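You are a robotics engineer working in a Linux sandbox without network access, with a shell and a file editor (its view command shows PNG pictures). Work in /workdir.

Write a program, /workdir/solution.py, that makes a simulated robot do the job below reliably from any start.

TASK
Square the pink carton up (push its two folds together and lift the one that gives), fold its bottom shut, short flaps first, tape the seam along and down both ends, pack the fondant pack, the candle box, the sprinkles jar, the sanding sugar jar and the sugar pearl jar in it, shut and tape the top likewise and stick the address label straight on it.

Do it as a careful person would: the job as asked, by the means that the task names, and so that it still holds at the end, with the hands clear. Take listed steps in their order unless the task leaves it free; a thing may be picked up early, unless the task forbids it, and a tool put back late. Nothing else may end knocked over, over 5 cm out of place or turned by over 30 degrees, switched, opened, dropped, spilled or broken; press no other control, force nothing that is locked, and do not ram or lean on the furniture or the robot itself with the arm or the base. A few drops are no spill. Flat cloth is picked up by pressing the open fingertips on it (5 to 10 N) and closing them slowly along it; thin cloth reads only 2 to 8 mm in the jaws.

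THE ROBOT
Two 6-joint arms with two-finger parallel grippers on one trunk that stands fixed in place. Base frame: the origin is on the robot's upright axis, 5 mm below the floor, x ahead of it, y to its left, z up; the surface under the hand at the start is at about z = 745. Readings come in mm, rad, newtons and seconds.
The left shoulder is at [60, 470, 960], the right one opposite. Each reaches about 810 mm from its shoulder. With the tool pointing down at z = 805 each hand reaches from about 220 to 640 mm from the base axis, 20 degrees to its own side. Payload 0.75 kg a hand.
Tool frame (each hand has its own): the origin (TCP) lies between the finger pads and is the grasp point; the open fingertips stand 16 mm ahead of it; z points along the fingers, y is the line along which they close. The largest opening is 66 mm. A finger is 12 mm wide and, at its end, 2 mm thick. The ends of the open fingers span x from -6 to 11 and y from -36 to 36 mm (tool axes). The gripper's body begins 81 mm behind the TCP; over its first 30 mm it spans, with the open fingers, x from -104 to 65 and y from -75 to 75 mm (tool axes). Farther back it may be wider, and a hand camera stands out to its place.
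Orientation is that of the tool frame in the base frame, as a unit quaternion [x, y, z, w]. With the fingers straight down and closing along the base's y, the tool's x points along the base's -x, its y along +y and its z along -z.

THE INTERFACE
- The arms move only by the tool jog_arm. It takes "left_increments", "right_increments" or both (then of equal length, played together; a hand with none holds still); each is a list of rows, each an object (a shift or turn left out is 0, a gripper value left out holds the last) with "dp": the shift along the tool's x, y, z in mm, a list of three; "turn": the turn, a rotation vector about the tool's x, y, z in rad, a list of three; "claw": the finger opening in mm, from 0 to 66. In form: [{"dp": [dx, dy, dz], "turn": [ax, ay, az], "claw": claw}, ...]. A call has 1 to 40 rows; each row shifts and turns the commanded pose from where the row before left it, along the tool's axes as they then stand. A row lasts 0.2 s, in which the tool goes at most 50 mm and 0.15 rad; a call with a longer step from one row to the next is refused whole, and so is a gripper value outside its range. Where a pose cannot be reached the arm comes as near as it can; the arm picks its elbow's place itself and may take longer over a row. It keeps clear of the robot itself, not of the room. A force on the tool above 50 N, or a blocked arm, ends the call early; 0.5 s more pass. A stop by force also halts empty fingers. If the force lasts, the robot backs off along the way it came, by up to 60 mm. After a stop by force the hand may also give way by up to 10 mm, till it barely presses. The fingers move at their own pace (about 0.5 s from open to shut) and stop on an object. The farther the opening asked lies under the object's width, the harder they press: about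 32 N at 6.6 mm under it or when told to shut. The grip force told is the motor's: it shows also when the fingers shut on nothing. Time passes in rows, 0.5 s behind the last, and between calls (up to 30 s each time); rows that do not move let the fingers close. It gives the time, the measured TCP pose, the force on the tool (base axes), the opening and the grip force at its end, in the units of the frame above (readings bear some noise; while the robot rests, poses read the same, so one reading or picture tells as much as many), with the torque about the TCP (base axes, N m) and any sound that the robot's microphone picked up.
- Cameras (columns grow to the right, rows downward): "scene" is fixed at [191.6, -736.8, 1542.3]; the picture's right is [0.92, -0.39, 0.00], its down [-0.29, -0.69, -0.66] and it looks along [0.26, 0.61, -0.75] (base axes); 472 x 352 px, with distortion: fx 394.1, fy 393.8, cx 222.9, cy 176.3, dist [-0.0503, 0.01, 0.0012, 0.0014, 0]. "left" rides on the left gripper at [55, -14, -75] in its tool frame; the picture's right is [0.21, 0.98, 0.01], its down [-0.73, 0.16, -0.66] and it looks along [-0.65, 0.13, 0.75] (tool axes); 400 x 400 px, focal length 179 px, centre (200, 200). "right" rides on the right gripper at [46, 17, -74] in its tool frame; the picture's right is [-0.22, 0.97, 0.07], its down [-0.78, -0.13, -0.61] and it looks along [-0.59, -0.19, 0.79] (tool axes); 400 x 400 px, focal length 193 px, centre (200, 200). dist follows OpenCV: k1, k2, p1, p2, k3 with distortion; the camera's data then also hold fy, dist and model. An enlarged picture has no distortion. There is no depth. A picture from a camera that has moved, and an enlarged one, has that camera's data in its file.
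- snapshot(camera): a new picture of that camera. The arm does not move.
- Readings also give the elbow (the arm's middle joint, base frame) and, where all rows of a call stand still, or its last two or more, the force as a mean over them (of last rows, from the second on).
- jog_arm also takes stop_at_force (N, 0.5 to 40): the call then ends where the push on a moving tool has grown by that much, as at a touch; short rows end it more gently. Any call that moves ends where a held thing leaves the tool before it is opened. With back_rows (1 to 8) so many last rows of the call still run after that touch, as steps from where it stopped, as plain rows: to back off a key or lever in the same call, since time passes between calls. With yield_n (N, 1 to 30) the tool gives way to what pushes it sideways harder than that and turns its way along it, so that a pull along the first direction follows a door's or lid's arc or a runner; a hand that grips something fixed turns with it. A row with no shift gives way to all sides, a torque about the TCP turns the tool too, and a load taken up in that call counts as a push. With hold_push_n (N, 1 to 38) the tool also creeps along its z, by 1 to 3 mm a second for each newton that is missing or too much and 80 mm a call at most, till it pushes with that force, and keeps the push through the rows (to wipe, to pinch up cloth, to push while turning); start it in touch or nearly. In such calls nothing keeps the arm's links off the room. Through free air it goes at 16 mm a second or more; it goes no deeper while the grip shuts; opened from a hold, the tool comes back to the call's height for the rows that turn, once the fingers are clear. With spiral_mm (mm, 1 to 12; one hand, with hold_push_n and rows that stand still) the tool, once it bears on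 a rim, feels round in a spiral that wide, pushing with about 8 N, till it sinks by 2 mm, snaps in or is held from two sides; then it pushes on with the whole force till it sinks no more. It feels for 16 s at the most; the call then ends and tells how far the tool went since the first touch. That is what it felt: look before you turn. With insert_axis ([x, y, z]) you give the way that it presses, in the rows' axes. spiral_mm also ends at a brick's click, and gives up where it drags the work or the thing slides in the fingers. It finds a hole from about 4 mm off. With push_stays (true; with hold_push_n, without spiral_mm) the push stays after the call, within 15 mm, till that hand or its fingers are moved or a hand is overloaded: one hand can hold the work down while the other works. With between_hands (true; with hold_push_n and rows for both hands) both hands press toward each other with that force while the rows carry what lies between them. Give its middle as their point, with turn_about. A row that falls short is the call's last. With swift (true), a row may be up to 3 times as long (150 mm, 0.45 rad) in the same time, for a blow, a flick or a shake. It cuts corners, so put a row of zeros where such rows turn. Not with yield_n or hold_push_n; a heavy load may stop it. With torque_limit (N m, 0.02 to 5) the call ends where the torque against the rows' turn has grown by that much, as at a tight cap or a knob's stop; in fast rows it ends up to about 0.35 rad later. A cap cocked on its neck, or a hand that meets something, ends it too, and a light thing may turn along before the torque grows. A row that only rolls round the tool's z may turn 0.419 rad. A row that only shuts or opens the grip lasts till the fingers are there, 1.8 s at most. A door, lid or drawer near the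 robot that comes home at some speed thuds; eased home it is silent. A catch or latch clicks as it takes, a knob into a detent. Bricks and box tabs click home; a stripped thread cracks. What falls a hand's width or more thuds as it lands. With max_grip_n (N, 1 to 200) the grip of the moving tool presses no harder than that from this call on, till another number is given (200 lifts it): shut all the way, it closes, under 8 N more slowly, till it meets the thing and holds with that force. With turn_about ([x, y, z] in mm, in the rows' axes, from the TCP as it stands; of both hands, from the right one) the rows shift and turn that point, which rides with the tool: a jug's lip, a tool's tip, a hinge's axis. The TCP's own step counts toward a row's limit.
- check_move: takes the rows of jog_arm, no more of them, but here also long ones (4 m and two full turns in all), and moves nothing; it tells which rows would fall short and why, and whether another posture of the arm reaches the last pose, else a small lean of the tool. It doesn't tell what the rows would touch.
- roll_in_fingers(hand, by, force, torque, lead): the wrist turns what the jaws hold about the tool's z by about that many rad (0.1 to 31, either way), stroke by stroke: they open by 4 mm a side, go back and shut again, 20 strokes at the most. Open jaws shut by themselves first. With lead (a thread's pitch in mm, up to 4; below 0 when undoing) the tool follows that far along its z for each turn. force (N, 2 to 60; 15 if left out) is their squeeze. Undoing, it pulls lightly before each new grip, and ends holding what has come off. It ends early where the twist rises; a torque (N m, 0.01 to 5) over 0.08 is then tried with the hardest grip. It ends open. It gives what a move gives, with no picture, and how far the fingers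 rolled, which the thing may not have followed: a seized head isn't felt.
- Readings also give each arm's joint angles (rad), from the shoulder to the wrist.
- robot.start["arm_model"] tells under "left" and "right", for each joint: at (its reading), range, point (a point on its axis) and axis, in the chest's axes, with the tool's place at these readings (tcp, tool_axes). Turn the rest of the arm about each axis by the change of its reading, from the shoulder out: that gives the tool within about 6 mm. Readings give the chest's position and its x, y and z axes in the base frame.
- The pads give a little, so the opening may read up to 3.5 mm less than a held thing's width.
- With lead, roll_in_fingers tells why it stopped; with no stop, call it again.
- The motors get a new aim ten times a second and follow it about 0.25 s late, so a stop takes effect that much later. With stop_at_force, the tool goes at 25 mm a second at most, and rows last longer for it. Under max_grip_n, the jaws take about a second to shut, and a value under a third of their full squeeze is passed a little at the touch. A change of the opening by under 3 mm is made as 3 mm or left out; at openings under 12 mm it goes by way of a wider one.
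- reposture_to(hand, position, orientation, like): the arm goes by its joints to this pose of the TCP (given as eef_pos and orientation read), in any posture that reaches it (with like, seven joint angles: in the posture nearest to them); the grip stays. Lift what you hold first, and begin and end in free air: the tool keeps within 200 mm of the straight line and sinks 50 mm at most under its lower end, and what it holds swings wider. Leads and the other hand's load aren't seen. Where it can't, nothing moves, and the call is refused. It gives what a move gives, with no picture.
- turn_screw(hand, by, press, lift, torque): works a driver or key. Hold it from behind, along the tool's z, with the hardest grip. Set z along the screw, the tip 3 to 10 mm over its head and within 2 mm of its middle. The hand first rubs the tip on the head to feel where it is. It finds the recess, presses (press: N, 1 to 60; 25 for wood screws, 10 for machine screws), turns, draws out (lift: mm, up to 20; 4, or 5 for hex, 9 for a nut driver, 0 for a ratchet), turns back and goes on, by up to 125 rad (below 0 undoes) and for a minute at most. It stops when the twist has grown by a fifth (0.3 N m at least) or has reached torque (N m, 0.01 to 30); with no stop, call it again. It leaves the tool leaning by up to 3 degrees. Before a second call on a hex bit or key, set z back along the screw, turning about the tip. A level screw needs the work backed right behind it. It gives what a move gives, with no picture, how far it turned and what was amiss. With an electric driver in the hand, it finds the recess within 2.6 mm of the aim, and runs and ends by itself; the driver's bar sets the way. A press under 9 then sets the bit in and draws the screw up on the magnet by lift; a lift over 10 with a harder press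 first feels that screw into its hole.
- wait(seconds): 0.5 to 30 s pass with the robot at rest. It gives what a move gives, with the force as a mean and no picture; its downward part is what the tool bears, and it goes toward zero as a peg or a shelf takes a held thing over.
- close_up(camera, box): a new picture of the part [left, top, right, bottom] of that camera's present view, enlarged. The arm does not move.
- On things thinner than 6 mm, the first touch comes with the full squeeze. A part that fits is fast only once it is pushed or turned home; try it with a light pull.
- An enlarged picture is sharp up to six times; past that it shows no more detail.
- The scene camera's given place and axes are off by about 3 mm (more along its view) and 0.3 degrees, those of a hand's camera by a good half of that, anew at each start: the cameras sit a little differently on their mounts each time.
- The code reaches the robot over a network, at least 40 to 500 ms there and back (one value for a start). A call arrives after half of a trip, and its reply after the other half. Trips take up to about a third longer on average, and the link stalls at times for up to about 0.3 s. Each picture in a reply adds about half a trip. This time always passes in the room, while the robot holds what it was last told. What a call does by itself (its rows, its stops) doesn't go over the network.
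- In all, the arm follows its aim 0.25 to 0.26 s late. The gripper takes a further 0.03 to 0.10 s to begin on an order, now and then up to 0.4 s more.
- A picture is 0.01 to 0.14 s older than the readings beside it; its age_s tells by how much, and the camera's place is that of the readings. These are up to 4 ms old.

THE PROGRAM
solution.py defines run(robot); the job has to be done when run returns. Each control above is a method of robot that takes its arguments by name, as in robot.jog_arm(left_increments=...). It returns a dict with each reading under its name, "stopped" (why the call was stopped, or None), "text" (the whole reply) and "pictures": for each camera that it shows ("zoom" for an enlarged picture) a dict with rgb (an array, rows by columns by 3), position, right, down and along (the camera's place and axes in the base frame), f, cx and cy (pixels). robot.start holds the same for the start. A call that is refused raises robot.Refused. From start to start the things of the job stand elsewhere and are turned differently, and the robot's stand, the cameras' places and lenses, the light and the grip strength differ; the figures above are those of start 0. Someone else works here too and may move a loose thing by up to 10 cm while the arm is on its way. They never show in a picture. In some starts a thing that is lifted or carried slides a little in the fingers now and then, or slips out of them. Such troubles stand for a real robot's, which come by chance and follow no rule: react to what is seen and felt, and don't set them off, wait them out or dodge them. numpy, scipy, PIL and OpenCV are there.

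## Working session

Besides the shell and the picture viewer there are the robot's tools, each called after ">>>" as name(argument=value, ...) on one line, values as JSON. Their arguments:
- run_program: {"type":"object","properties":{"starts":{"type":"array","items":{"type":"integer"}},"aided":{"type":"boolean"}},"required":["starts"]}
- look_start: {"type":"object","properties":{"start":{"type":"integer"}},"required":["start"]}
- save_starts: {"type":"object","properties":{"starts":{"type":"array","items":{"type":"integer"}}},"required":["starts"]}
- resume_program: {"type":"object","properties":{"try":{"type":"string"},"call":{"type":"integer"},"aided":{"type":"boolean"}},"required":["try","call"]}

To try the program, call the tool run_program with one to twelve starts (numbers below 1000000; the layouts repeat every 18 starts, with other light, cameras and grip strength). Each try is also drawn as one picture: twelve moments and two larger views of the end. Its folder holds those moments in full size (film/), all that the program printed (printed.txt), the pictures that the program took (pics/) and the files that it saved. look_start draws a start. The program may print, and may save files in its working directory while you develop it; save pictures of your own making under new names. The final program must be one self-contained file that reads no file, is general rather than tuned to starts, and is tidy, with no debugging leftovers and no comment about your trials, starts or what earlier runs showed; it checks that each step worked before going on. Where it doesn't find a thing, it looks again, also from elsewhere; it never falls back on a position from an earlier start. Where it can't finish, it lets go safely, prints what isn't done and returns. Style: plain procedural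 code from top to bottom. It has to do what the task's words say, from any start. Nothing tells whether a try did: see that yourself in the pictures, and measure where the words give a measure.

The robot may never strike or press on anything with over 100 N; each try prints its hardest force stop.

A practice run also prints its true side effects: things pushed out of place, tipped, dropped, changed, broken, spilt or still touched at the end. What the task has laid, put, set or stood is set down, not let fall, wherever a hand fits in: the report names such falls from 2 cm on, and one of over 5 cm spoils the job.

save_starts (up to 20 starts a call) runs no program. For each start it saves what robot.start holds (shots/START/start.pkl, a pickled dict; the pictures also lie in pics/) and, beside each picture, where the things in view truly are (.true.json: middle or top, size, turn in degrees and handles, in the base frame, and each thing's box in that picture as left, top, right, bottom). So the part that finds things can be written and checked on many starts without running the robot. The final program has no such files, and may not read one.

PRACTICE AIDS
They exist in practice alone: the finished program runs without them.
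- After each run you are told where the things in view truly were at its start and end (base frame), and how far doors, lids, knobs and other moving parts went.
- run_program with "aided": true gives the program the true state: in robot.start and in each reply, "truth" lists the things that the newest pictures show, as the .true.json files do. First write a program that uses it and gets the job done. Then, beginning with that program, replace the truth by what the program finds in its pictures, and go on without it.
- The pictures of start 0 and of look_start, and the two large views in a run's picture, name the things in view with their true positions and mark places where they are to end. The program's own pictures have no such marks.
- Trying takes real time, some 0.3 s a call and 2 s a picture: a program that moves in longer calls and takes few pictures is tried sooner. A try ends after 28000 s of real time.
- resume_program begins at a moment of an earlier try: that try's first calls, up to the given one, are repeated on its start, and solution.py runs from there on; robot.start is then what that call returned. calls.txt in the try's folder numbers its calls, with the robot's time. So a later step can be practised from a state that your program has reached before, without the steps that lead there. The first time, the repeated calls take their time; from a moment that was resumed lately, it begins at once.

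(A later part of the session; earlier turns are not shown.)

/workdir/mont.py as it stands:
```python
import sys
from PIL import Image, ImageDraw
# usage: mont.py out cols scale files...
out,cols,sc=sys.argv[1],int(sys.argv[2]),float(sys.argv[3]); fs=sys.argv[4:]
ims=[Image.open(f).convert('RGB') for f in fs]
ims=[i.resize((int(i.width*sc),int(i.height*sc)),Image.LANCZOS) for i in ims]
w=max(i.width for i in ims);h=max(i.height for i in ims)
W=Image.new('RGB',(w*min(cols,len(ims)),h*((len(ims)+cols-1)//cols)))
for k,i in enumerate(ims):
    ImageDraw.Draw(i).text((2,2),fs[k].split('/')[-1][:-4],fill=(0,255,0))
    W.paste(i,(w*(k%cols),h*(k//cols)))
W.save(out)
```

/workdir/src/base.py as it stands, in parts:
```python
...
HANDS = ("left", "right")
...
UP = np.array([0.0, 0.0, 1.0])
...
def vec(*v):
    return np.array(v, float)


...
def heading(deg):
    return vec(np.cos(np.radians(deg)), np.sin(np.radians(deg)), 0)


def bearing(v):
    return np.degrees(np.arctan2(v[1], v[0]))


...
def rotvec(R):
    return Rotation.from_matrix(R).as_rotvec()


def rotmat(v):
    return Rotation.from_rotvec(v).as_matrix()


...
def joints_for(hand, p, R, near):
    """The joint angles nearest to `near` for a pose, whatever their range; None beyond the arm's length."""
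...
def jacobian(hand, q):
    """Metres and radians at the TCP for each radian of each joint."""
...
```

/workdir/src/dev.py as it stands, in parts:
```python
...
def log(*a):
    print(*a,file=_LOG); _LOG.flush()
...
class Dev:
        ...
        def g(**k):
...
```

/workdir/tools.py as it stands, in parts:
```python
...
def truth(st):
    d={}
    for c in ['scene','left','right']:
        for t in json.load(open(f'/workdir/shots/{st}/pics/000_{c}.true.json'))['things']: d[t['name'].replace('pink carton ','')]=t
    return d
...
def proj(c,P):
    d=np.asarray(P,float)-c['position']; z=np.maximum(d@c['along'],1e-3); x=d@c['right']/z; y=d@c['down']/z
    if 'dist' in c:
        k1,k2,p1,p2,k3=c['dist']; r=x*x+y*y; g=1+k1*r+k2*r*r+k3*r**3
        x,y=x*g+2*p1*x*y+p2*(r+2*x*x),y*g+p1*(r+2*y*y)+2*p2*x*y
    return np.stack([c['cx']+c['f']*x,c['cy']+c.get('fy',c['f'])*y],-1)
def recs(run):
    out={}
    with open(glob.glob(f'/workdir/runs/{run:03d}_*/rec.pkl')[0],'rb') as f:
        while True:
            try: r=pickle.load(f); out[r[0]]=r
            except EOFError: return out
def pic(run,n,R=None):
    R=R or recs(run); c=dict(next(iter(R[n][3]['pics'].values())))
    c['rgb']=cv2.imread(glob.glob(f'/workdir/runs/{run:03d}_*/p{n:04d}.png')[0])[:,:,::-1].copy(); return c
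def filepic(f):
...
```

View /workdir/tmp/a.png

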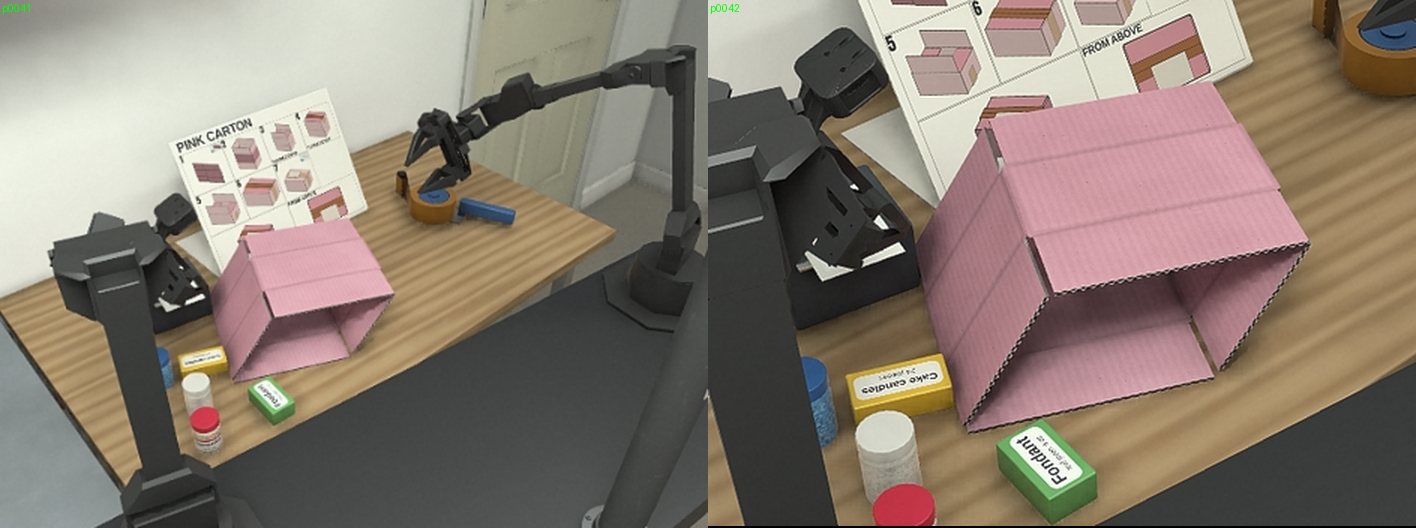

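```bash
cd /workdir && python3 - <<'E'
import re
s=open('tools.py').read()
s=s.replace("def recs(run):","def rdir(run): return sorted(glob.glob(f'/workdir/runs/{run:03d}_*' if isinstance(run,int) else f'/workdir/runs/{run}'))[0]\ndef recs(run):")
s=s.replace("glob.glob(f'/workdir/runs/{run:03d}_*/rec.pkl')[0]","rdir(run)+'/rec.pkl'").replace("glob.glob(f'/workdir/runs/{run:03d}_*/p{n:04d}.png')[0]","rdir(run)+f'/p{n:04d}.png'")
open('tools.py','w').write(s)
E
cat > tmp/sid.py <<'E'
import sys; sys.path.insert(0,'/workdir')
from tools import *
np.set_printoptions(precision=2)
for run in ('016_start6','016_start9','016_start24'):
    R=recs(run)
    for h in HANDS:
        D=[];Tq=[];Q=[]
        last=None
        for n in sorted(R):
            r=R[n][3]
            if 'left_eef_pos' not in r or n+1 not in R: continue
            cmd=R[n+1][4][h]; q=np.delete(np.array(r[h+'_joint angles']),2)
            if last is not None and np.abs(q-last).max()<0.002: continue
            last=q
            p=np.array(r[h+'_eef_pos']);Rm=Rotation.from_quat(r[h+'_orientation']).as_matrix()
            qc=joints_for(h,*cmd,q)
            if qc is None: continue
            J=jacobian(h,q); tau=-J.T@np.r_[r[h+'_wrist_force'],r[h+'_moment']]
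            D.append(qc-q);Tq.append(tau);Q.append(q)
        D=np.array(D);Tq=np.array(Tq)
        K=[];res=[];off=[]
        for j in range(6):
            A=np.c_[D[:,j],np.ones(len(D))]; c=np.linalg.lstsq(A,Tq[:,j],rcond=None)[0]; K.append(c[0]); off.append(c[1]); res.append(np.std(Tq[:,j]-A@c))
        print(run,h,len(D),'K',np.array(K),'off',np.array(off),'res',np.array(res),'sd',Tq.std(0))
        if run=='016_start6' and h=='left':
            for d,t in zip(D,Tq): print((d*1000).round(0),t)
E
python3 tmp/sid.py
```

```text
016_start6 left 43 K [ 66.22 210.81 246.12  50.37  82.38  13.34] off [-0.25  1.56  0.12 -0.63 -0.13  0.05] res [0.9  2.12 2.15 0.5  2.04 0.09] sd [1.13 6.3  4.04 0.78 2.22 0.13]
[-0. -0.  1. -0. -4.  0.] [ 0.23 -0.8  -1.79  0.17 -0.72 -0.05]
[  8.  -1.  -0.  17. -10. -11.] [-0.86 -0.11 -3.03  0.63 -2.32 -0.03]
[  5. -24.  14.  28.  -4. -12.] [ 1.73 -2.46  1.35  0.09  1.42  0.12]
[ -3.   5.  -7.   2.   3. -10.] [-2.5   0.05 -2.77  0.38 -2.79 -0.11]
[ 4.  7.  7. 21. -1.  1.] [ 0.96  1.83  1.56 -0.08  0.41  0.19]
[  4. -18.   4.   8.  -3. -13.] [ 1.17 -0.34  3.28 -0.3   2.42 -0.19]
[  5.  -1. -12.   6.  -1.  -6.] [ 0.55 -2.63 -5.16  0.13 -4.55 -0.12]
[ -8. -20.   4.  15.   1.   4.] [ 0.68 -0.71  2.94 -0.22  1.87  0.16]
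[ 8. -2. -8.  7. -2. -3.] [-1.41 -1.82 -4.65  0.08 -4.36 -0.09]
[ -6. -28.  15.  11.  -8.  -7.] [-0.39 -0.08  3.59 -0.28  2.84 -0.07]
[  5.   7.   4.  27.  -9. -12.] [0.74 2.19 1.98 0.1  0.65 0.09]
[ -9.   7. -15.  12.   7.  -9.] [-2.38 -0.29 -3.2   0.56 -2.48 -0.01]
[ -8.   7. -13.   7.   3.   3.] [-1.96 -0.93 -3.88  0.61 -3.2   0.06]
[  3. -16.  10.   9.  -7.  -9.] [ 0.73  0.33  3.56 -0.17  2.1  -0.16]
[  4. -15.   5.   7.  -4.  -9.] [ 0.53  0.22  3.55 -0.08  2.06 -0.12]
[-9.  3. -9. 16.  1. -2.] [-2.34 -0.37 -3.19  0.9  -2.57  0.13]
[  3.   7.   6.  16. -14. -12.] [ 0.18  2.53  2.07 -0.3   0.65 -0.06]
[  3.  20.   8.  21. -24. -19.] [-0.42  4.66 -0.71  0.36 -2.33 -0.2 ]
[  3.  20.   8.  21. -22. -19.] [-0.41  4.79 -0.71  0.35 -2.38 -0.16]
[  3.  37.  15.  20. -23. -20.] [-1.32  9.04  1.77  0.18 -2.01 -0.23]
[  3.  35.  15.  20. -22. -20.] [-0.96  8.73  1.54  0.22 -2.05 -0.24]
[  3.  51.  20.  22. -22. -19.] [-1.02 11.55  2.42  0.38 -2.32 -0.23]
[  3.  51.  20.  22. -20. -19.] [ 0.07 12.31  3.18  0.44 -1.86 -0.27]
[  1.  66.  28.  20. -17. -15.] [-0.75 16.79  5.29  0.41 -1.9  -0.16]
[  0.  66.  28.  20.  -8. -10.] [-0.13 16.48  6.96  0.21 -0.42 -0.14]
[-1. 71. 18. 15.  3.  1.] [-0.44 14.84  4.25  0.61 -1.95  0.08]
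[-3. 68. 23. 18.  2.  1.] [-0.58 16.34  5.9   0.53 -1.3   0.13]
[-13.  62.  28.  14.   7.   4.] [-1.7  13.64  4.58  0.45 -1.54  0.31]
[-19.  36.  24.  -2.   3.  -7.] [-1.24 10.45  4.72 -1.02 -0.04  0.11]
[-24.  35.  27.  -7.   7. -15.] [-0.88 12.08  9.14 -1.74  2.66 -0.11]
[-24.  35.  27.  -7.   9. -13.] [-1.17 11.86  9.08 -1.79  2.62 -0.13]
[-25.  37.  21. -11.  12. -11.] [-1.36 11.76  9.06 -1.83  2.52 -0.11]
[-25.  39.  20. -11.  14.  -9.] [-1.42 12.09  9.14 -1.9   2.48 -0.15]
[-10.  46.   5. -12.   6.  -1.] [-1.64 10.2   2.88 -1.17 -1.48 -0.07]
[-10.  44.   5. -10.   4.  -1.] [-1.09  9.49  2.31 -1.01 -1.64 -0.08]
[-17.  45.   5. -13.   4.  -4.] [-1.46  9.45  2.43 -1.17 -1.65 -0.13]
[-17.  43.   7. -13.   2.  -4.] [-1.79  9.15  2.4  -1.24 -1.61 -0.12]
[ 11.  34.  29.  -0.   9. -12.] [ 0.54 11.36  9.01 -1.39  2.99 -0.12]
[ 11.  34.  27.  -0.  11. -12.] [ 1.45 12.17  9.51 -1.3   3.21 -0.12]
[ 16.  36.  27.   2.  12. -13.] [ 2.17 11.62  9.14 -1.13  3.12 -0.14]
[ -9. -15. -33.   8.  12.   3.] [ 0.22 -3.22 -1.87  0.37 -0.22  0.08]
[ -2. -12.  15.  -7.   4.  -4.] [-0.01  0.44  2.51 -0.19  1.36 -0.12]
[ -2. -12.  15.  -3.  -0.  -4.] [ 0.1   0.42  2.63 -0.03  1.48 -0.09]
016_start6 right 44 K [ 53.76 214.32 186.76  44.54  58.06   8.15] off [ 0.05  0.28  0.71  0.61  0.   -0.13] res [0.62 2.05 2.   0.38 1.62 0.07] sd [0.91 5.47 3.59 0.74 1.75 0.09]
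016_start9 left 43 K [ 65.73 212.89 228.42  43.37 134.64   6.32] off [-0.19  1.51  0.41 -0.36 -0.13 -0.02] res [0.82 1.89 1.33 0.41 1.72 0.08] sd [0.99 5.63 3.71 0.55 1.88 0.09]
016_start9 right 40 K [ 54.53 206.94 213.32  50.91 101.13  15.  ] off [ 0.12  0.83  0.5   0.58  0.49 -0.15] res [0.56 1.89 1.57 0.44 1.62 0.08] sd [0.82 5.78 3.78 0.83 1.94 0.15]
016_start24 left 42 K [ 75.2  219.   170.96  59.27 161.13  12.83] off [-0.35  1.1   0.77 -0.64 -0.22  0.01] res [0.9  2.36 2.04 0.51 2.04 0.09] sd [1.27 5.91 3.92 0.78 2.32 0.13]
016_start24 right 44 K [ 53.13 198.67 219.28  50.18  67.68   9.67] off [ 0.2   0.8   0.32  0.62 -0.14 -0.11] res [0.55 2.03 1.18 0.42 1.86 0.06] sd [0.84 5.81 3.68 0.71 2.12 0.1 ]
```

```bash
cd /workdir && cat > tmp/sid.py <<'E'
import sys; sys.path.insert(0,'/workdir')
from tools import *
np.set_printoptions(precision=2)
for run in ('016_start6','016_start9','016_start24'):
    R=recs(run)
    for h in HANDS:
        D=[];Tf=[];Tm=[];FM=[];E=[]
        last=None
        for n in sorted(R):
            r=R[n][3]
            if 'left_eef_pos' not in r or n+1 not in R: continue
            cmd=R[n+1][4][h]; q=np.delete(np.array(r[h+'_joint angles']),2)
            if last is not None and np.abs(q-last).max()<0.002: continue
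            last=q
            p=np.array(r[h+'_eef_pos']);Rm=Rotation.from_quat(r[h+'_orientation']).as_matrix()
            qc=joints_for(h,*cmd,q); q2=joints_for(h,p,Rm,q)
            if qc is None: continue
            J=jacobian(h,q)
            D.append(qc-q2);Tf.append(-J[:3].T@r[h+'_wrist_force']);Tm.append(-J[3:].T@r[h+'_moment']);FM.append(np.r_[r[h+'_wrist_force'],r[h+'_moment']]);E.append(np.r_[p-cmd[0],1000*rotvec(cmd[1].T@Rm)])
        D=np.array(D);Tf=np.array(Tf);Tm=np.array(Tm)
        o=[]
        for j in range(6):
            A=np.c_[Tf[:,j],Tm[:,j],np.ones(len(D))]; c=np.linalg.lstsq(A,D[:,j],rcond=None)[0]; o.append([1/c[0],c[1]/c[0],1000*c[2],1000*np.std(D[:,j]-A@c),1000*D[:,j].std()])
        print(run,h,np.array(o).T[[0,1,3,4]].round(1).tolist())
        if run=='016_start6' and h=='left':
            for d,t,e in list(zip(D,FM,E))[:22]: print((d*1000).round(0),t,e.round(0))
E
python3 tmp/sid.py
```

```text
016_start6 left [[163.2, 260.4, 382.5, 106.9, 561.4, inf], [4.2, -0.3, -1.6, 1.5, 6.6, inf], [7.2, 8.9, 6.4, 7.2, 8.9, 5.1], [10.4, 27.9, 13.9, 11.9, 10.5, 7.2]]
[-0.  1. -1. -1. -2. -0.] [-3.6   2.3  -3.9   0.01 -0.12  0.05] [-1.  0.  0.  0.  2.  0.]
[  8.  -1.  -0.  17. -11. -10.] [-9.8   8.3   2.    0.1   0.1  -0.06] [  1.   6.  -2. -12.  10.  -7.]
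[  6. -24.  14.  33.  -6. -19.] [ 9.9  -8.7  -4.    0.07 -0.01 -0.16] [  4.   1. -12.   7. -24.   4.]
[ -4.   4.  -6.   1.   2. -11.] [-15.6    4.    -2.6   -0.05   0.03   0.19] [ -2.  -1.   0.  -2.   3. -11.]
[ 4.  5.  8. 23. -2. -1.] [ 2.5  -0.5   2.7   0.08 -0.08 -0.2 ] [ 3.  1.  4.  7. -5. 22.]
[  5. -18.   4.   9.  -1. -14.] [  8.3  -10.5   -2.3   -0.05   0.08   0.17] [  3.   2.  -9. -15.   6. -16.]
[  6.  -1. -11.   7.  -1.  -6.] [-11.5   20.4   -1.5   -0.14  -0.01   0.12] [  3.   5.  -4.   2.  15. -11.]
[ -8. -20.   4.  15.   2.   3.] [  7.4  -10.7   -1.7    0.05  -0.05  -0.17] [ -2.  -2. -10. -21.  -3.  13.]
[ 7. -2. -7. 10. -3. -5.] [-13.    18.5   -0.7   -0.09   0.05   0.09] [  4.   5.  -4. -14.  -4. -11.]
[ -6. -27.  14.   8.  -7.  -7.] [  8.9  -12.5    0.8    0.05   0.01   0.08] [  0.  -3. -10.  20.   7.   1.]
[  5.   6.   5.  27.  -9. -13.] [ 2.4  -0.7   4.    0.14  0.11 -0.13] [ 4.  3.  4.  8. -9.  9.]
[ -9.   7. -15.  13.   7. -10.] [-10.6    7.9   -1.6    0.07  -0.05   0.05] [ -5.   0.  -3. -11.  -8.  -3.]
[ -9.   7. -13.   8.   2.  -1.] [-14.2    9.7   -3.3   -0.1   -0.08   0.01] [ -5.  -2.  -2.  -0. -11.   5.]
[  4. -16.  10.   7.  -5.  -9.] [ 9.6  -6.6   1.7  -0.01  0.21  0.09] [ 3.  1. -4. -2. 13. -9.]
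[  4. -14.   3.   6.  -1.  -8.] [ 9.4  -6.7   1.4   0.01  0.17  0.08] [ 2.  1. -5.  6. 13. -8.]
[-9.  2. -6. 18. -0. -5.] [-11.6    8.1   -1.1    0.02  -0.19   0.  ] [ -5.  -0.  -4. -21.  -3.   3.]
[  4.   8.   6.  16. -14. -14.] [ 2.4  -2.6   3.5   0.13  0.13  0.  ] [ 3.  2.  5. -8. -5. -2.]
[  3.  20.   9.  22. -22. -23.] [-9.2  10.   13.1   1.17 -0.11  0.27] [ 4.  1. 13. -4. -8. -1.]
[  3.  19.  10.  22. -23. -23.] [-9.4  10.4  13.4   1.12 -0.1   0.23] [ 4.  1. 13. -4. -8. -1.]
[  4.  36.  15.  21. -22. -21.] [-9.8   8.   20.4   1.91 -0.27  0.43] [  8.  -3.  25.  13. -21.   6.]
[  4.  35.  14.  20. -22. -18.] [-9.6   8.7  20.    1.83 -0.23  0.42] [  7.  -3.  24.  13. -21.   8.]
[  3.  51.  21.  21. -20. -21.] [-11.5   10.7   25.7    2.4   -0.36   0.53] [ 11.  -7.  36.  29. -36.  14.]
016_start6 right [[95.7, 243.5, 253.9, 107.2, 371.9, inf], [3.0, 7.2, 7.1, 6.9, 19.6, inf], [8.3, 8.4, 8.2, 7.1, 5.8, 6.3], [12.5, 23.9, 15.9, 14.9, 10.9, 8.4]]
016_start9 left [[176.2, 236.8, 265.8, 170.3, 776.5, inf], [4.9, 2.9, 1.8, 9.2, 4.1, inf], [6.9, 8.6, 5.3, 5.5, 5.6, 5.9], [8.6, 25.1, 14.9, 8.8, 6.1, 6.6]]
016_start9 right [[112.7, 207.8, 304.8, 122.0, 833.1, inf], [-0.6, 4.8, -6.0, 6.1, 29.0, inf], [7.3, 8.5, 5.7, 6.2, 3.8, 4.6], [10.9, 26.5, 16.0, 14.1, 10.5, 8.1]]
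016_start24 left [[150.0, 300.3, 244.8, 125.7, 896.6, inf], [3.1, -1.0, -0.1, 1.7, 8.5, inf], [7.9, 9.4, 10.0, 5.6, 5.4, 5.2], [11.8, 24.6, 19.7, 10.3, 7.0, 7.7]]
016_start24 right [[92.3, 220.3, 243.2, 91.1, 617.7, inf], [1.0, 3.0, 1.7, 3.4, 32.4, inf], [7.6, 10.0, 5.0, 6.3, 7.5, 5.0], [11.8, 27.6, 15.9, 12.1, 14.8, 8.0]]/workdir/tmp/sid.py:23: RuntimeWarning: divide by zero encountered in scalar divide
  A=np.c_[Tf[:,j],Tm[:,j],np.ones(len(D))]; c=np.linalg.lstsq(A,D[:,j],rcond=None)[0]; o.append([1/c[0],c[1]/c[0],1000*c[2],1000*np.std(D[:,j]-A@c),1000*D[:,j].std()])
```

```bash
cd /workdir && python3 mont.py tmp/a.png 7 0.55 runs/016_start24/p0*.png; sed -n '/^def run/,$p' runs/016_start24/solution.py
```

```text
def run(robot):
    dev_begin(robot)
    t=TR['inside']; a=heading(t['yaw']); b=np.cross(UP,a); T=t['top'][2]-78
    C=vec(*t['top'][:2],T)+44.5*b; S.update(C=C,a=a,b=b,T=T); mark('s')
    rng=np.random.default_rng(1)
    for h in HANDS:
        o=HANDS[1-HANDS.index(h)]
        jog({o:[(vec(300,400*SIDE[o],1050),aim(-UP,y=vec(0,1,0)))]})
        k=0
        while k<14:
            q=rng.uniform([0.2,-0.2,0.5,-1.2,0.3,-1.5],[1.1,1.0,2.2,1.2,1.9,2.5]); _,w,p,R=arm_points(h,q)
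            look=R@vec(-.57,0,.81); hit=p+look*(T-p[2])/look[2]
            if not(T+130<p[2]<T+300 and 230<p[0]<560 and w[2]>T+230 and look[2]<-0.4 and np.linalg.norm(hit-(C+60*a)-R[:,0]*-90)<90): continue
            jog({h:[(*x,66) for x in by_joints(h,p,R,q)]},speed=200); S['robot'].snapshot(camera=h); k+=1
        R=aim(-UP+0.5*a*SIDE[h],x=-b); P=C+(-60*a if h=='left' else 150*a)
        jog({h:[(*x,0) for x in by_joints(h,P+120*UP,R,vec(0,0,1,0,1,0))]+[(P+50*UP,R)]})
        for dz in (20,10,0,-10):
            jog({h:[(P+dz*UP,R)]},speed=50); S['robot'].wait(seconds=0.6)
        for d in (a,-a,b,-b):
            for m in (8,16): jog({h:[(P-10*UP+m*d,R)]},speed=50); S['robot'].wait(seconds=0.6)
        jog({h:[(P+200*UP,R)]})
    S['robot'].wait(seconds=0.6)
```

View /workdir/tmp/a.png

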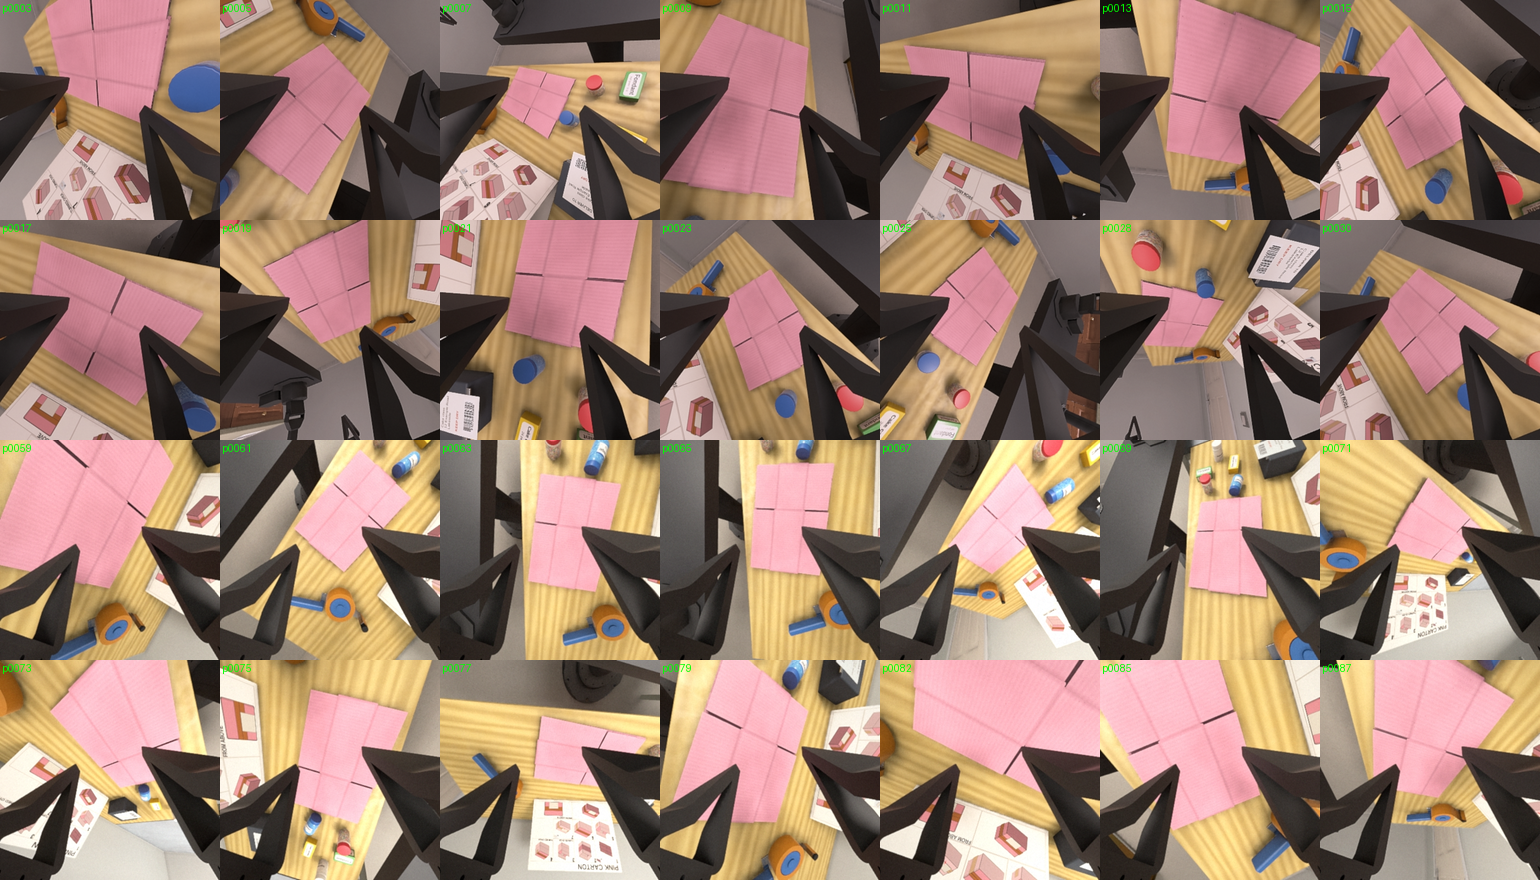

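```bash
cd /workdir && cat > tmp/cal.py <<'E'
import sys; sys.path.insert(0,'/workdir')
from tools import *
np.set_printoptions(precision=1)
def chroma(rgb):
    f=cv2.GaussianBlur(rgb.astype(np.float32),(0,0),0.7)+8; l=np.log(f)
    return np.dstack([l[...,0]-l[...,1],l[...,2]-l[...,1]]),f.mean(2)
def samp(im,uv): return cv2.remap(im,uv[...,0].astype(np.float32),uv[...,1].astype(np.float32),cv2.INTER_LINEAR,borderValue=np.nan)
res=[];ims=[]
for run in ('016_start6','016_start9','016_start24'):
    R=recs(run); TT={}
    for n in sorted(R):
        r=R[n][3]
        if 'left_eef_pos' in r: rd=r
        if R[n][1]!='snapshot': continue
        h=R[n][2]['camera']; c=pic(run,n,R)
        for t in r['truth']: TT[t['name'].replace('pink carton ','')]=t
        t=TT['pink carton']; ax=np.array(TT['back wall']['centre'])-t['centre']; 
        a=heading(bearing(np.array(TT['back wall']['pivot'])-t['centre'])); b=np.cross(UP,a); T=t['centre'][2]-1.5; C=vec(*t['centre'][:2],T)
        P=lambda s,t_: C+s*a+t_*b+UP*(6+5*min((s+110)/150,1))
        pts=[];nn=[]
        for s in np.linspace(-100,30,12):
            for g in(1,-1): pts.append(P(s,g*124)-2*UP); nn.append(g*b)
        for s in np.linspace(50,250,18):
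            for g in(1,-1): pts.append(P(s,g*125.5)); nn.append(g*b)
        for t_ in np.r_[np.linspace(-118,-60,6),np.linspace(-42,42,8),np.linspace(60,118,6)]:
            i=3*(abs(t_)>50); pts+= [P(-110+i,t_)-1*UP,P(260-i,t_)-1*UP]; nn+=[-a,a]
        pts=np.array(pts);nn=np.array(nn)
        ch,L=chroma(c['rgb'])
        inn=np.array([P(s,t_) for s in np.linspace(-70,220,12) for t_ in np.linspace(-90,90,8)]); uv=proj(c,inn)[None]
        v=samp(ch,uv)[0]; l=samp(L,uv)[0]; ok=np.isfinite(l)&(l>90); col=np.median(v[ok],0); l0=np.median(l[ok])
        dist=np.linalg.norm(ch-col,axis=2).astype(np.float32); dist=np.minimum(dist,0.35)
        dark=cv2.dilate((L<0.45*l0).astype(np.uint8),np.ones((3,3))); dark=cv2.dilate(cv2.morphologyEx(dark,cv2.MORPH_OPEN,np.ones((9,9))),np.ones((5,5)))>0; dist[dark]=np.nan
        p=np.array(rd[h+'_eef_pos']);Rm=Rotation.from_quat(rd[h+'_orientation']).as_matrix(); q=np.delete(np.array(rd[h+'_joint angles']),2)
        def cam(x):
            Q=rotmat(np.radians(x[3:])); d=dict(c); d['position']=p+x[:3]+Q@(c['position']-p)
            for k in('right','down','along'): d[k]=Q@c[k]
            return d
        x=np.zeros(6)
        for w in (30,20,10,5,4):
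            uv=proj(cam(x),pts); tg=proj(cam(x),pts+np.cross(UP,nn))-uv; d=proj(cam(x),pts+nn)-uv; tg/=np.linalg.norm(tg,axis=1)[:,None]; d-=tg*(d*tg).sum(1)[:,None]; d/=np.linalg.norm(d,axis=1)[:,None]
            s=np.arange(-w,w+.1,.25); pr=samp(dist,uv[:,None]+s[None,:,None]*d[:,None]); g=pr[:,8:]-pr[:,:-8]; ok=np.isfinite(g).mean(1)>0.6; g=np.nan_to_num(g); k=g.argmax(1); ok&=g.max(1)>0.08
            tgt=(uv+s[k+4][:,None]*d)[ok]
            f=lambda x:np.r_[((proj(cam(x),pts[ok])-tgt)*d[ok]).sum(1),x[:3]/(3*max(1,30/w)),x[3:]/8]
            o=least_squares(f,x,loss='soft_l1' if w>8 else 'cauchy',f_scale=w/8); x=o.x
        sd=np.sqrt(np.diag(np.linalg.inv(o.jac.T@o.jac)))
        res.append((run,h,n,q,p,Rm,x,o.jac.T@o.jac,R[n][4][h]))
        if run=='016_start24': print(h[0],n,ok.sum(),'q',q,'dp',x[:3],'rot tool',Rm.T@x[3:],'sd',sd[:3].max().round(1),'dq',np.degrees(np.linalg.solve(jacobian(h,q),np.r_[x[:3]/1000,np.radians(x[3:])])),np.median(abs(o.fun)).round(2))
pickle.dump(res,open('tmp/cal.pkl','wb'))
E
python3 tmp/cal.py
```

```text
l 3 58 q [ 0.6  0.7  1.3  0.8  0.9 -0.3] dp [6.3 0.7 3.2] rot tool [ 1.4 -0.5  2. ] sd 3.3 dq [-0.8  0.5 -1.   1.6  0.7 -3.3] 0.18
l 5 75 q [0.8 0.5 1.5 1.  0.4 2.2] dp [3.9 3.4 0.2] rot tool [-1.   0.7  1.2] sd 2.4 dq [-1.   0.1  0.3  4.2  1.  -5.7] 0.17
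l 7 92 q [0.3 0.6 1.  0.9 1.8 0.3] dp [3.5 2.4 0.7] rot tool [2.  0.7 3.9] sd 4.1 dq [-0.9  0.7 -0.2  1.9  0.4 -4.3] 0.21
l 9 77 q [0.8 0.7 1.3 1.1 0.7 1.6] dp [4.2 4.3 1.8] rot tool [-0.3  1.6  1.5] sd 1.3 dq [-1.  -0.1  0.7  3.3  0.9 -5. ] 0.19
l 11 76 q [0.9 0.5 1.5 0.4 0.8 0.4] dp [ 7.8  5.  -1.8] rot tool [1.5 0.9 1.9] sd 2.0 dq [-1.8  0.4  0.1  3.2  0.4 -5.8] 0.18
l 13 76 q [ 1.   0.9  0.7  0.   1.5 -0.6] dp [ 4.5  1.7 -0.8] rot tool [ 1.7 -1.3  2.8] sd 1.3 dq [-1.2  0.4 -0.6  2.2  0.3 -4.2] 0.2
l 15 76 q [0.9 0.4 1.6 0.7 0.7 0.9] dp [ 7.8  6.6 -1.5] rot tool [0.6 1.6 1.5] sd 2.0 dq [-2.   0.2  0.6  4.3  1.1 -6.8] 0.08
l 17 74 q [1.  0.9 0.7 0.4 1.3 0.9] dp [4.9 6.3 0.1] rot tool [1.1 2.  2.6] sd 1.3 dq [-1.5 -0.5  1.4  2.7  0.  -5. ] 0.16
l 19 90 q [ 0.9  0.4  1.3  0.1  1.1 -1.5] dp [ 4.2  0.2 -0.5] rot tool [ 0.3 -2.1  1.9] sd 3.8 dq [-1.3  0.6 -0.7  2.9  0.4 -4.5] 0.18
l 21 53 q [0.9 0.4 1.6 0.2 0.4 2.1] dp [-3.2  5.8 -6.5] rot tool [0.6 0.1 2.1] sd 14.6 dq [ 0.  -0.7  2.8  0.6 -2.7 -2.8] 0.2
l 23 74 q [0.7 0.5 1.4 0.9 1.  1. ] dp [5.1 4.5 1.2] rot tool [0.8 1.8 2. ] sd 4.0 dq [-1.4  0.3  0.3  2.7  1.  -4.7] 0.2
l 25 87 q [0.6 0.6 1.1 0.8 1.1 2.4] dp [-0.4  1.7  3.1] rot tool [-1.9  1.2  2.4] sd 3.1 dq [-0.8 -0.1  0.6  2.8  0.5 -4.5] 0.2
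l 28 72 q [ 0.7  0.   1.9  0.1  0.8 -0.9] dp [ 5.5 -1.1 -1. ] rot tool [ 1.  -0.9  1.4] sd 3.3 dq [-1.2  1.1 -1.1  2.7  0.4 -4.3] 0.21
l 30 81 q [0.6 0.6 1.3 1.  1.2 0.6] dp [5.7 4.  1.5] rot tool [1.6 1.4 2.5] sd 3.7 dq [-1.2  0.5  0.   2.3  0.9 -4.5] 0.19
r 59 53 q [0.6 0.2 2.  0.5 0.5 0.8] dp [  5.3 -34.6  -3.7] rot tool [0.4 2.1 9.6] sd 2.2 dq [-5.9 -1.2  2.6  7.1  2.6 -2. ] 0.23
r 61 89 q [0.3 0.4 1.2 0.4 1.8 0.9] dp [ -0.  -38.4  -1.2] rot tool [-0.9  3.4  6.5] sd 3.1 dq [-5.5 -1.7  4.   2.1  1.8  1. ] 0.19
r 63 85 q [0.7 0.2 1.5 0.4 1.2 1.6] dp [  5.4 -33.8  -0.4] rot tool [2.1 2.2 8.4] sd 4.0 dq [-5.2 -2.1  3.4  3.7  2.7  1.8] 0.25
r 65 83 q [0.5 0.2 1.5 0.5 1.3 1.5] dp [  3.7 -31.2   1.6] rot tool [2.  2.5 7.8] sd 5.8 dq [-5.2 -0.7  1.3  2.8  4.1  2.2] 0.23
r 67 82 q [ 1.   0.3  1.2 -0.   1.5  1.5] dp [ 12.6 -36.9  -1.3] rot tool [2.6 3.3 8.1] sd 4.1 dq [-5.1 -3.3  5.   3.5  1.2  2.9] 0.13
r 69 79 q [0.2 0.3 1.6 0.9 1.4 1.2] dp [  1.3 -34.7   1.7] rot tool [-0.   3.6  6.6] sd 3.7 dq [-5.6 -0.4  2.1  2.4  4.2  1.3] 0.23
r 71 75 q [ 0.2 -0.1  2.   0.3  1.2 -0.9] dp [ -1.2 -23.7  -4.5] rot tool [-2.3 -1.6  8.2] sd 6.1 dq [-6.1 -0.4  1.8  3.2  1.1  0.8] 0.22
r 73 66 q [ 0.7  0.1  1.8 -0.2  0.9 -0.6] dp [  1.9 -35.8  -7.3] rot tool [-2.   0.4  9.3] sd 10.3 dq [-4.9 -2.6  4.6  2.8 -1.3  3.2] 0.21
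r 75 74 q [ 0.9  0.5  1.3 -0.4  1.4 -1.3] dp [  4.1 -39.   -6.5] rot tool [-3.7 -2.3  8.2] sd 2.6 dq [-4.5 -3.4  6.   2.9 -1.5  4.9] 0.24
r 77 78 q [ 0.7 -0.2  1.9 -0.1  1.4  0.2] dp [  5.5 -29.   -1.4] rot tool [-2.   3.5  8.6] sd 4.4 dq [-6.4 -0.9  1.   2.9  2.4  1.7] 0.23
r 79 77 q [0.6 0.1 2.1 0.7 0.4 0.7] dp [  7.1 -31.   -2.7] rot tool [0.1 1.8 9.6] sd 1.5 dq [-5.9 -1.2  2.6  8.3  3.7 -3. ] 0.19
r 82 26 q [ 0.7  1.   0.6 -0.2  1.7 -0.1] dp [-0.5 -0.  -5.5] rot tool [-0.9  0.6  8.3] sd 25.7 dq [-0.3  0.9 -0.8  0.8  0.5  8.1] 0.23
r 85 48 q [0.7 0.4 1.7 0.2 0.7 2.1] dp [  5.1 -42.5  -6.8] rot tool [ 3.1  0.9 10.2] sd 4.4 dq [-6.1 -2.1  4.4  8.   0.8 -1.8] 0.27
r 87 70 q [ 1.   0.9  0.6 -0.2  1.6  1.8] dp [  5.6 -41.3  -1.6] rot tool [3.3 2.  7.5] sd 3.9 dq [ -3.7 -10.6  20.4   2.7  -7.5   5.7] 0.24
```

```bash
cd /workdir && python3 -c "
from tools import *
for run in ('016_start6','016_start9','016_start24'):
  R=recs(run); last=None
  for n in sorted(R):
    if R[n][1]=='snapshot':
        s=[(t['name'][12:],t.get('pivot',t.get('centre',t.get('top'))),t.get('yaw')) for t in R[n][3]['truth'] if t['name'] in('pink carton','pink carton back wall')]
        if s!=last: print(run,n,s)
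        last=s
" | cut -c1-200 | head -30
```

```text
016_start6 3 [('', [432.0, -75.0, 740.0], -91.0), ('back wall', [425.0, -335.0, 747.0], None)]
016_start6 25 [('', [432.0, -75.0, 740.0], -91.0)]
016_start6 28 [('', [432.0, -75.0, 740.0], -91.0), ('back wall', [425.0, -335.0, 747.0], None)]
016_start6 59 [('', [422.0, -36.0, 740.0], -90.0), ('back wall', [422.0, -296.0, 747.0], None)]
016_start9 3 [('', [425.0, -63.0, 740.0], -88.0), ('back wall', [434.0, -323.0, 748.0], None)]
016_start9 9 [('back wall', [434.0, -323.0, 748.0], None)]
016_start9 21 [('', [425.0, -63.0, 740.0], -88.0), ('back wall', [434.0, -323.0, 748.0], None)]
016_start9 23 [('back wall', [434.0, -323.0, 748.0], None)]
016_start9 58 [('back wall', [421.0, -322.0, 748.0], None)]
016_start24 3 [('', [432.0, -75.0, 740.0], -91.0), ('back wall', [425.0, -335.0, 747.0], None)]
016_start24 5 [('back wall', [425.0, -335.0, 747.0], None)]
016_start24 7 [('', [432.0, -75.0, 740.0], -91.0), ('back wall', [425.0, -335.0, 747.0], None)]
016_start24 9 [('back wall', [425.0, -335.0, 747.0], None)]
016_start24 11 [('', [432.0, -75.0, 740.0], -91.0), ('back wall', [425.0, -335.0, 747.0], None)]
016_start24 15 [('back wall', [425.0, -335.0, 747.0], None)]
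016_start24 19 [('', [432.0, -75.0, 740.0], -91.0)]
016_start24 21 [('back wall', [425.0, -335.0, 747.0], None)]
016_start24 25 [('', [432.0, -75.0, 740.0], -91.0)]
016_start24 30 [('back wall', [425.0, -335.0, 747.0], None)]
016_start24 59 [('back wall', [426.0, -305.0, 747.0], None)]
```

```bash
cd /workdir && python3 - <<'E'
s=open('tmp/cal.py').read()
i=s.index("        t=TT['pink carton']"); j=s.index("        P=lambda")
s=s[:i]+"""        for m in range(n,n+26):
            if m in R and R[m][1]=='snapshot' and R[m][2]['camera']==h:
                for t in R[m][3]['truth']: TT[t['name'].replace('pink carton ','')]=t
        pv=np.array(TT['back wall']['pivot']); a=heading(bearing(pv-TT['left wall']['centre'])); b=np.cross(UP,a); T=pv[2]-8.5; C=vec(*pv[:2],T)-260*a
"""+s[j:]
s=s.replace("if run=='016_start24': print","if 0: print")
s+='''
for run in ('016_start6','016_start9','016_start24'):
  for h in HANDS:
    rs=[r for r in res if r[0]==run and r[1]==h]
    def J(r): return jacobian(h,r[3])*np.r_[[1000*np.pi/180]*3,[1]*3][:,None]
    def Jr(r): j=J(r).copy(); j[:3]=0; return j
    def Tl(r): Z=np.zeros((3,3)); return np.block([[r[5],Z],[Z,r[5]]])
    for name,M in (('none',lambda r:np.zeros((6,1))),('joints',J),('tool',Tl),('base',lambda r:np.eye(6)),('joints+base shift',lambda r:np.c_[J(r),np.eye(6)[:,:3]])):
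        Ms=[M(r) for r in rs]; W=[np.linalg.cholesky(np.linalg.inv(np.linalg.inv(r[7])*0.2+np.diag([1,1,1,.1,.1,.1]))).T for r in rs]
        f=lambda x:np.concatenate([w@(m@x-r[6]) for w,m,r in zip(W,Ms,rs)])
        o=least_squares(f,np.zeros(Ms[0].shape[1]),loss='soft_l1'); e=np.array([m@o.x-r[6] for m,r in zip(Ms,rs)])
        print(run,h,name,o.x,'cost',round(o.cost),'med',np.median(abs(e),0))
    if run=='016_start9': 
        for r in rs: print('   ',r[3],r[6])
'''
open('tmp/cal.py','w').write(s)
E
python3 tmp/cal.py
```

```text
016_start6 left none [0.] cost 220 med [5.3 1.6 3.1 1.5 0.7 1.5]
016_start6 left joints [-1.   1.  -0.8  2.5  0.6 -3.6] cost 56 med [1.7 1.1 2.2 0.3 0.2 0.1]
016_start6 left tool [-5.2 -1.3  0.8  1.   0.9  1.8] cost 136 med [3.7 1.3 2.9 0.8 1.1 0.5]
016_start6 left base [ 7.4  0.2 -2.  -1.4  0.3 -1.5] cost 109 med [3.2 1.5 1.6 0.6 0.8 0.4]
016_start6 left joints+base shift [-0.1 -0.9  1.   2.4  0.3 -2.8 11.6  0.7 -7.8] cost 38 med [2.5 1.3 0.7 0.1 0.1 0.2]
016_start6 right none [0.] cost 576 med [2.4 5.2 3.6 1.7 4.9 6. ]
016_start6 right joints [-1.5  1.6 -1.6  2.8  2.9  4.6] cost 68 med [1.5 1.9 2.6 0.5 0.3 0.2]
016_start6 right tool [-3.3 -2.   3.6  0.1  2.8  6.7] cost 214 med [1.9 3.9 1.6 1.8 1.7 0.9]
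016_start6 right base [ 3.2 -4.9 -4.4  1.5  5.  -5.9] cost 149 med [3.  3.1 1.7 1.1 0.9 1.1]
016_start6 right joints+base shift [-0.6 -0.4 -0.3  3.   3.2  5.5 10.3 -3.  -9.7] cost 44 med [1.5 2.6 1.7 0.2 0.4 0.1]
016_start9 left none [0.] cost 172 med [3.3 1.6 7.6 1.  0.5 0.6]
016_start9 left joints [ 0.3  0.8 -0.4 -1.3 -0.   0.2] cost 54 med [2.9 1.6 1.7 0.3 0.1 0.2]
016_start9 left tool [-5.4  1.2  4.9 -0.7 -0.4  0.5] cost 76 med [1.  1.7 2.1 0.9 0.3 0.2]
016_start9 left base [ 0.6 -0.8 -6.6  1.1 -0.4 -0.5] cost 65 med [3.3 1.2 1.8 0.4 0.3 0.3]
016_start9 left joints+base shift [ 0.8 -1.4  1.7 -1.4 -0.2  0.6  9.4 -2.7 -8.2] cost 43 med [2.8 1.  0.6 0.2 0.1 0.1]
    [ 0.6  0.7  1.3  0.8  1.  -0.3] [-0.2 -5.1 -3.3  1.4 -0.3 -0.7]
    [0.3 0.6 1.  0.9 1.8 0.3] [ 5.1 -8.5 -9.8  1.7  0.7 -0.5]
    [0.7 0.5 1.7 1.1 0.7 2.4] [-8.1 -0.8 -8.4  0.9 -0.2 -0.8]
    [0.8 0.7 1.3 1.1 0.7 1.6] [-1.6  0.1 -7.5  1.2 -0.3 -0.9]
    [0.9 0.5 1.5 0.4 0.8 0.4] [ 4.4 -0.7 -6.3  0.7 -0.7 -0.8]
    [ 1.   1.   0.6  0.   1.5 -0.6] [ 0.5 -1.6 -3.4  0.6 -1.   0.1]
    [0.9 0.4 1.6 0.7 0.7 0.9] [ 4.6  2.7 -7.7  0.7 -0.4 -0.9]
    [0.7 0.9 0.7 0.6 1.4 2.5] [  0.6   2.2 -11.1   1.2   0.5  -0.1]
    [1.  0.9 0.7 0.4 1.3 0.9] [ 5.1 -0.2 -5.   1.1 -0.7 -0.2]
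    [ 0.9  0.4  1.3  0.1  1.1 -1.5] [-0.4 -2.  -6.8  0.6 -0.5 -0.5]
    [0.9 0.4 1.6 0.2 0.4 2.1] [ -8.4   0.4 -10.4   1.4  -3.   -0.6]
    [0.7 0.5 1.4 0.9 1.  1. ] [  1.6   0.8 -10.7   1.   -0.5  -0.5]
    [1.  0.9 0.6 0.2 1.7 0.9] [ 3.6  1.6 -6.9  0.6 -1.6  0. ]
    [0.6 0.6 1.  0.8 1.1 2.4] [-3.  -1.9 -8.3  1.6 -0.1 -0.7]
016_start9 right none [0.] cost 207 med [3.9 3.7 1.9 0.9 2.2 1.4]
016_start9 right joints [-1.5  1.3 -1.7  2.4  2.8 -3.2] cost 69 med [1.9 2.9 2.  0.5 0.5 0.1]
016_start9 right tool [-4.1 -3.6  0.3 -0.2  2.4 -1. ] cost 138 med [3.  2.6 1.6 1.1 1.1 0.6]
016_start9 right base [ 3.7 -4.5 -2.2  1.   2.4  1.5] cost 92 med [2.8 2.7 2.1 0.8 0.2 0.5]
016_start9 right joints+base shift [-0.3 -1.5  0.9  2.5  2.6 -2.2 16.5 -3.1 -9.9] cost 50 med [2.7 3.3 1.1 0.4 0.4 0.1]
    [ 0.3 -0.2  2.1  1.1  0.9  1.2] [ 7.5 -3.6 -3.4  2.8  0.1  1.8]
    [0.8 0.3 1.3 0.  1.4 1.6] [ -0.5 -15.   -2.5   1.6   2.3   2.3]
    [0.7 0.4 1.5 0.2 0.9 1.5] [-3.8 -3.9 -4.1  0.1  0.5  1.3]
    [ 0.4  0.1  1.6  0.3  1.5 -0.5] [ 4.9 -6.5 -6.4  2.7  2.5  2.3]
    [ 1.   0.7  0.9 -0.3  1.9 -0.5] [ 7.9 -9.9  1.  -0.1  4.6  0.3]
    [0.6 0.  2.  0.6 0.5 2.2] [ 6.4 -3.4 -5.   0.7  1.8  1.9]
    [0.7 0.5 1.5 0.3 0.9 0.7] [-0.4 -1.3 -1.2  0.   1.5  0.8]
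    [ 0.7  0.4  1.6  0.3  1.1 -0.1] [ 2.6 -2.  -1.4  1.   2.5  1.6]
    [0.8 0.1 1.8 0.1 0.9 2.1] [ 4.  -9.1 -7.3  0.2  2.2  1.3]
    [0.8 0.4 1.6 0.1 1.1 0.5] [ 5.3 -2.5  0.1 -0.3  3.5  0.9]
    [0.6 0.5 1.3 0.2 1.1 1.8] [-0.3 -6.3 -1.4  1.3  2.2  1.4]
    [0.5 0.5 1.5 0.3 1.1 0.4] [ 0.8 -1.7  0.3  1.1  2.4  1.4]
    [0.6 0.3 2.  0.5 0.5 0.8] [ 3.8 -1.1 -0.9  0.6  2.4  1. ]
    [0.3 0.4 1.2 0.4 1.8 0.9] [ 4.3 -9.4 -5.4  3.5  2.2  2.7]
016_start24 left none [0.] cost 227 med [4.8 3.5 1.5 1.5 0.9 1.9]
016_start24 left joints [-1.   0.5 -0.5  2.2  0.8 -3.9] cost 58 med [2.7 2.2 1.1 0.3 0.3 0.1]
016_start24 left tool [-3.1  2.4 -2.7  0.9  0.8  2.4] cost 132 med [3.5 1.5 2.6 0.9 0.9 0.4]
016_start24 left base [ 5.4  3.2  0.4 -1.4 -0.1 -1.9] cost 93 med [1.3 1.7 1.2 0.5 0.9 0.5]
016_start24 left joints+base shift [ 0.3 -1.   0.6  2.   0.4 -2.6 13.3  6.7 -8.2] cost 35 med [1.7 1.2 1.1 0.1 0.1 0.2]
016_start24 right none [0.] cost 563 med [1.3 5.1 1.8 1.3 4.7 6.2]
016_start24 right joints [-1.5  1.2 -1.3  2.5  2.8  4.8] cost 63 med [1.6 2.  1.3 0.3 0.3 0.2]
016_start24 right tool [-3.6 -3.1  1.1  0.3  2.6  6.9] cost 208 med [2.3 3.5 2.  1.5 1.7 0.9]
016_start24 right base [ 3.1 -6.4 -2.4  1.6  4.8 -6. ] cost 162 med [1.9 2.9 1.6 1.2 1.4 1. ]
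016_start24 right joints+base shift [-0.  -0.4 -0.2  2.7  2.9  6.2 13.  -6.8 -6.9] cost 37 med [1.8 1.9 0.9 0.3 0.4 0.1]
```

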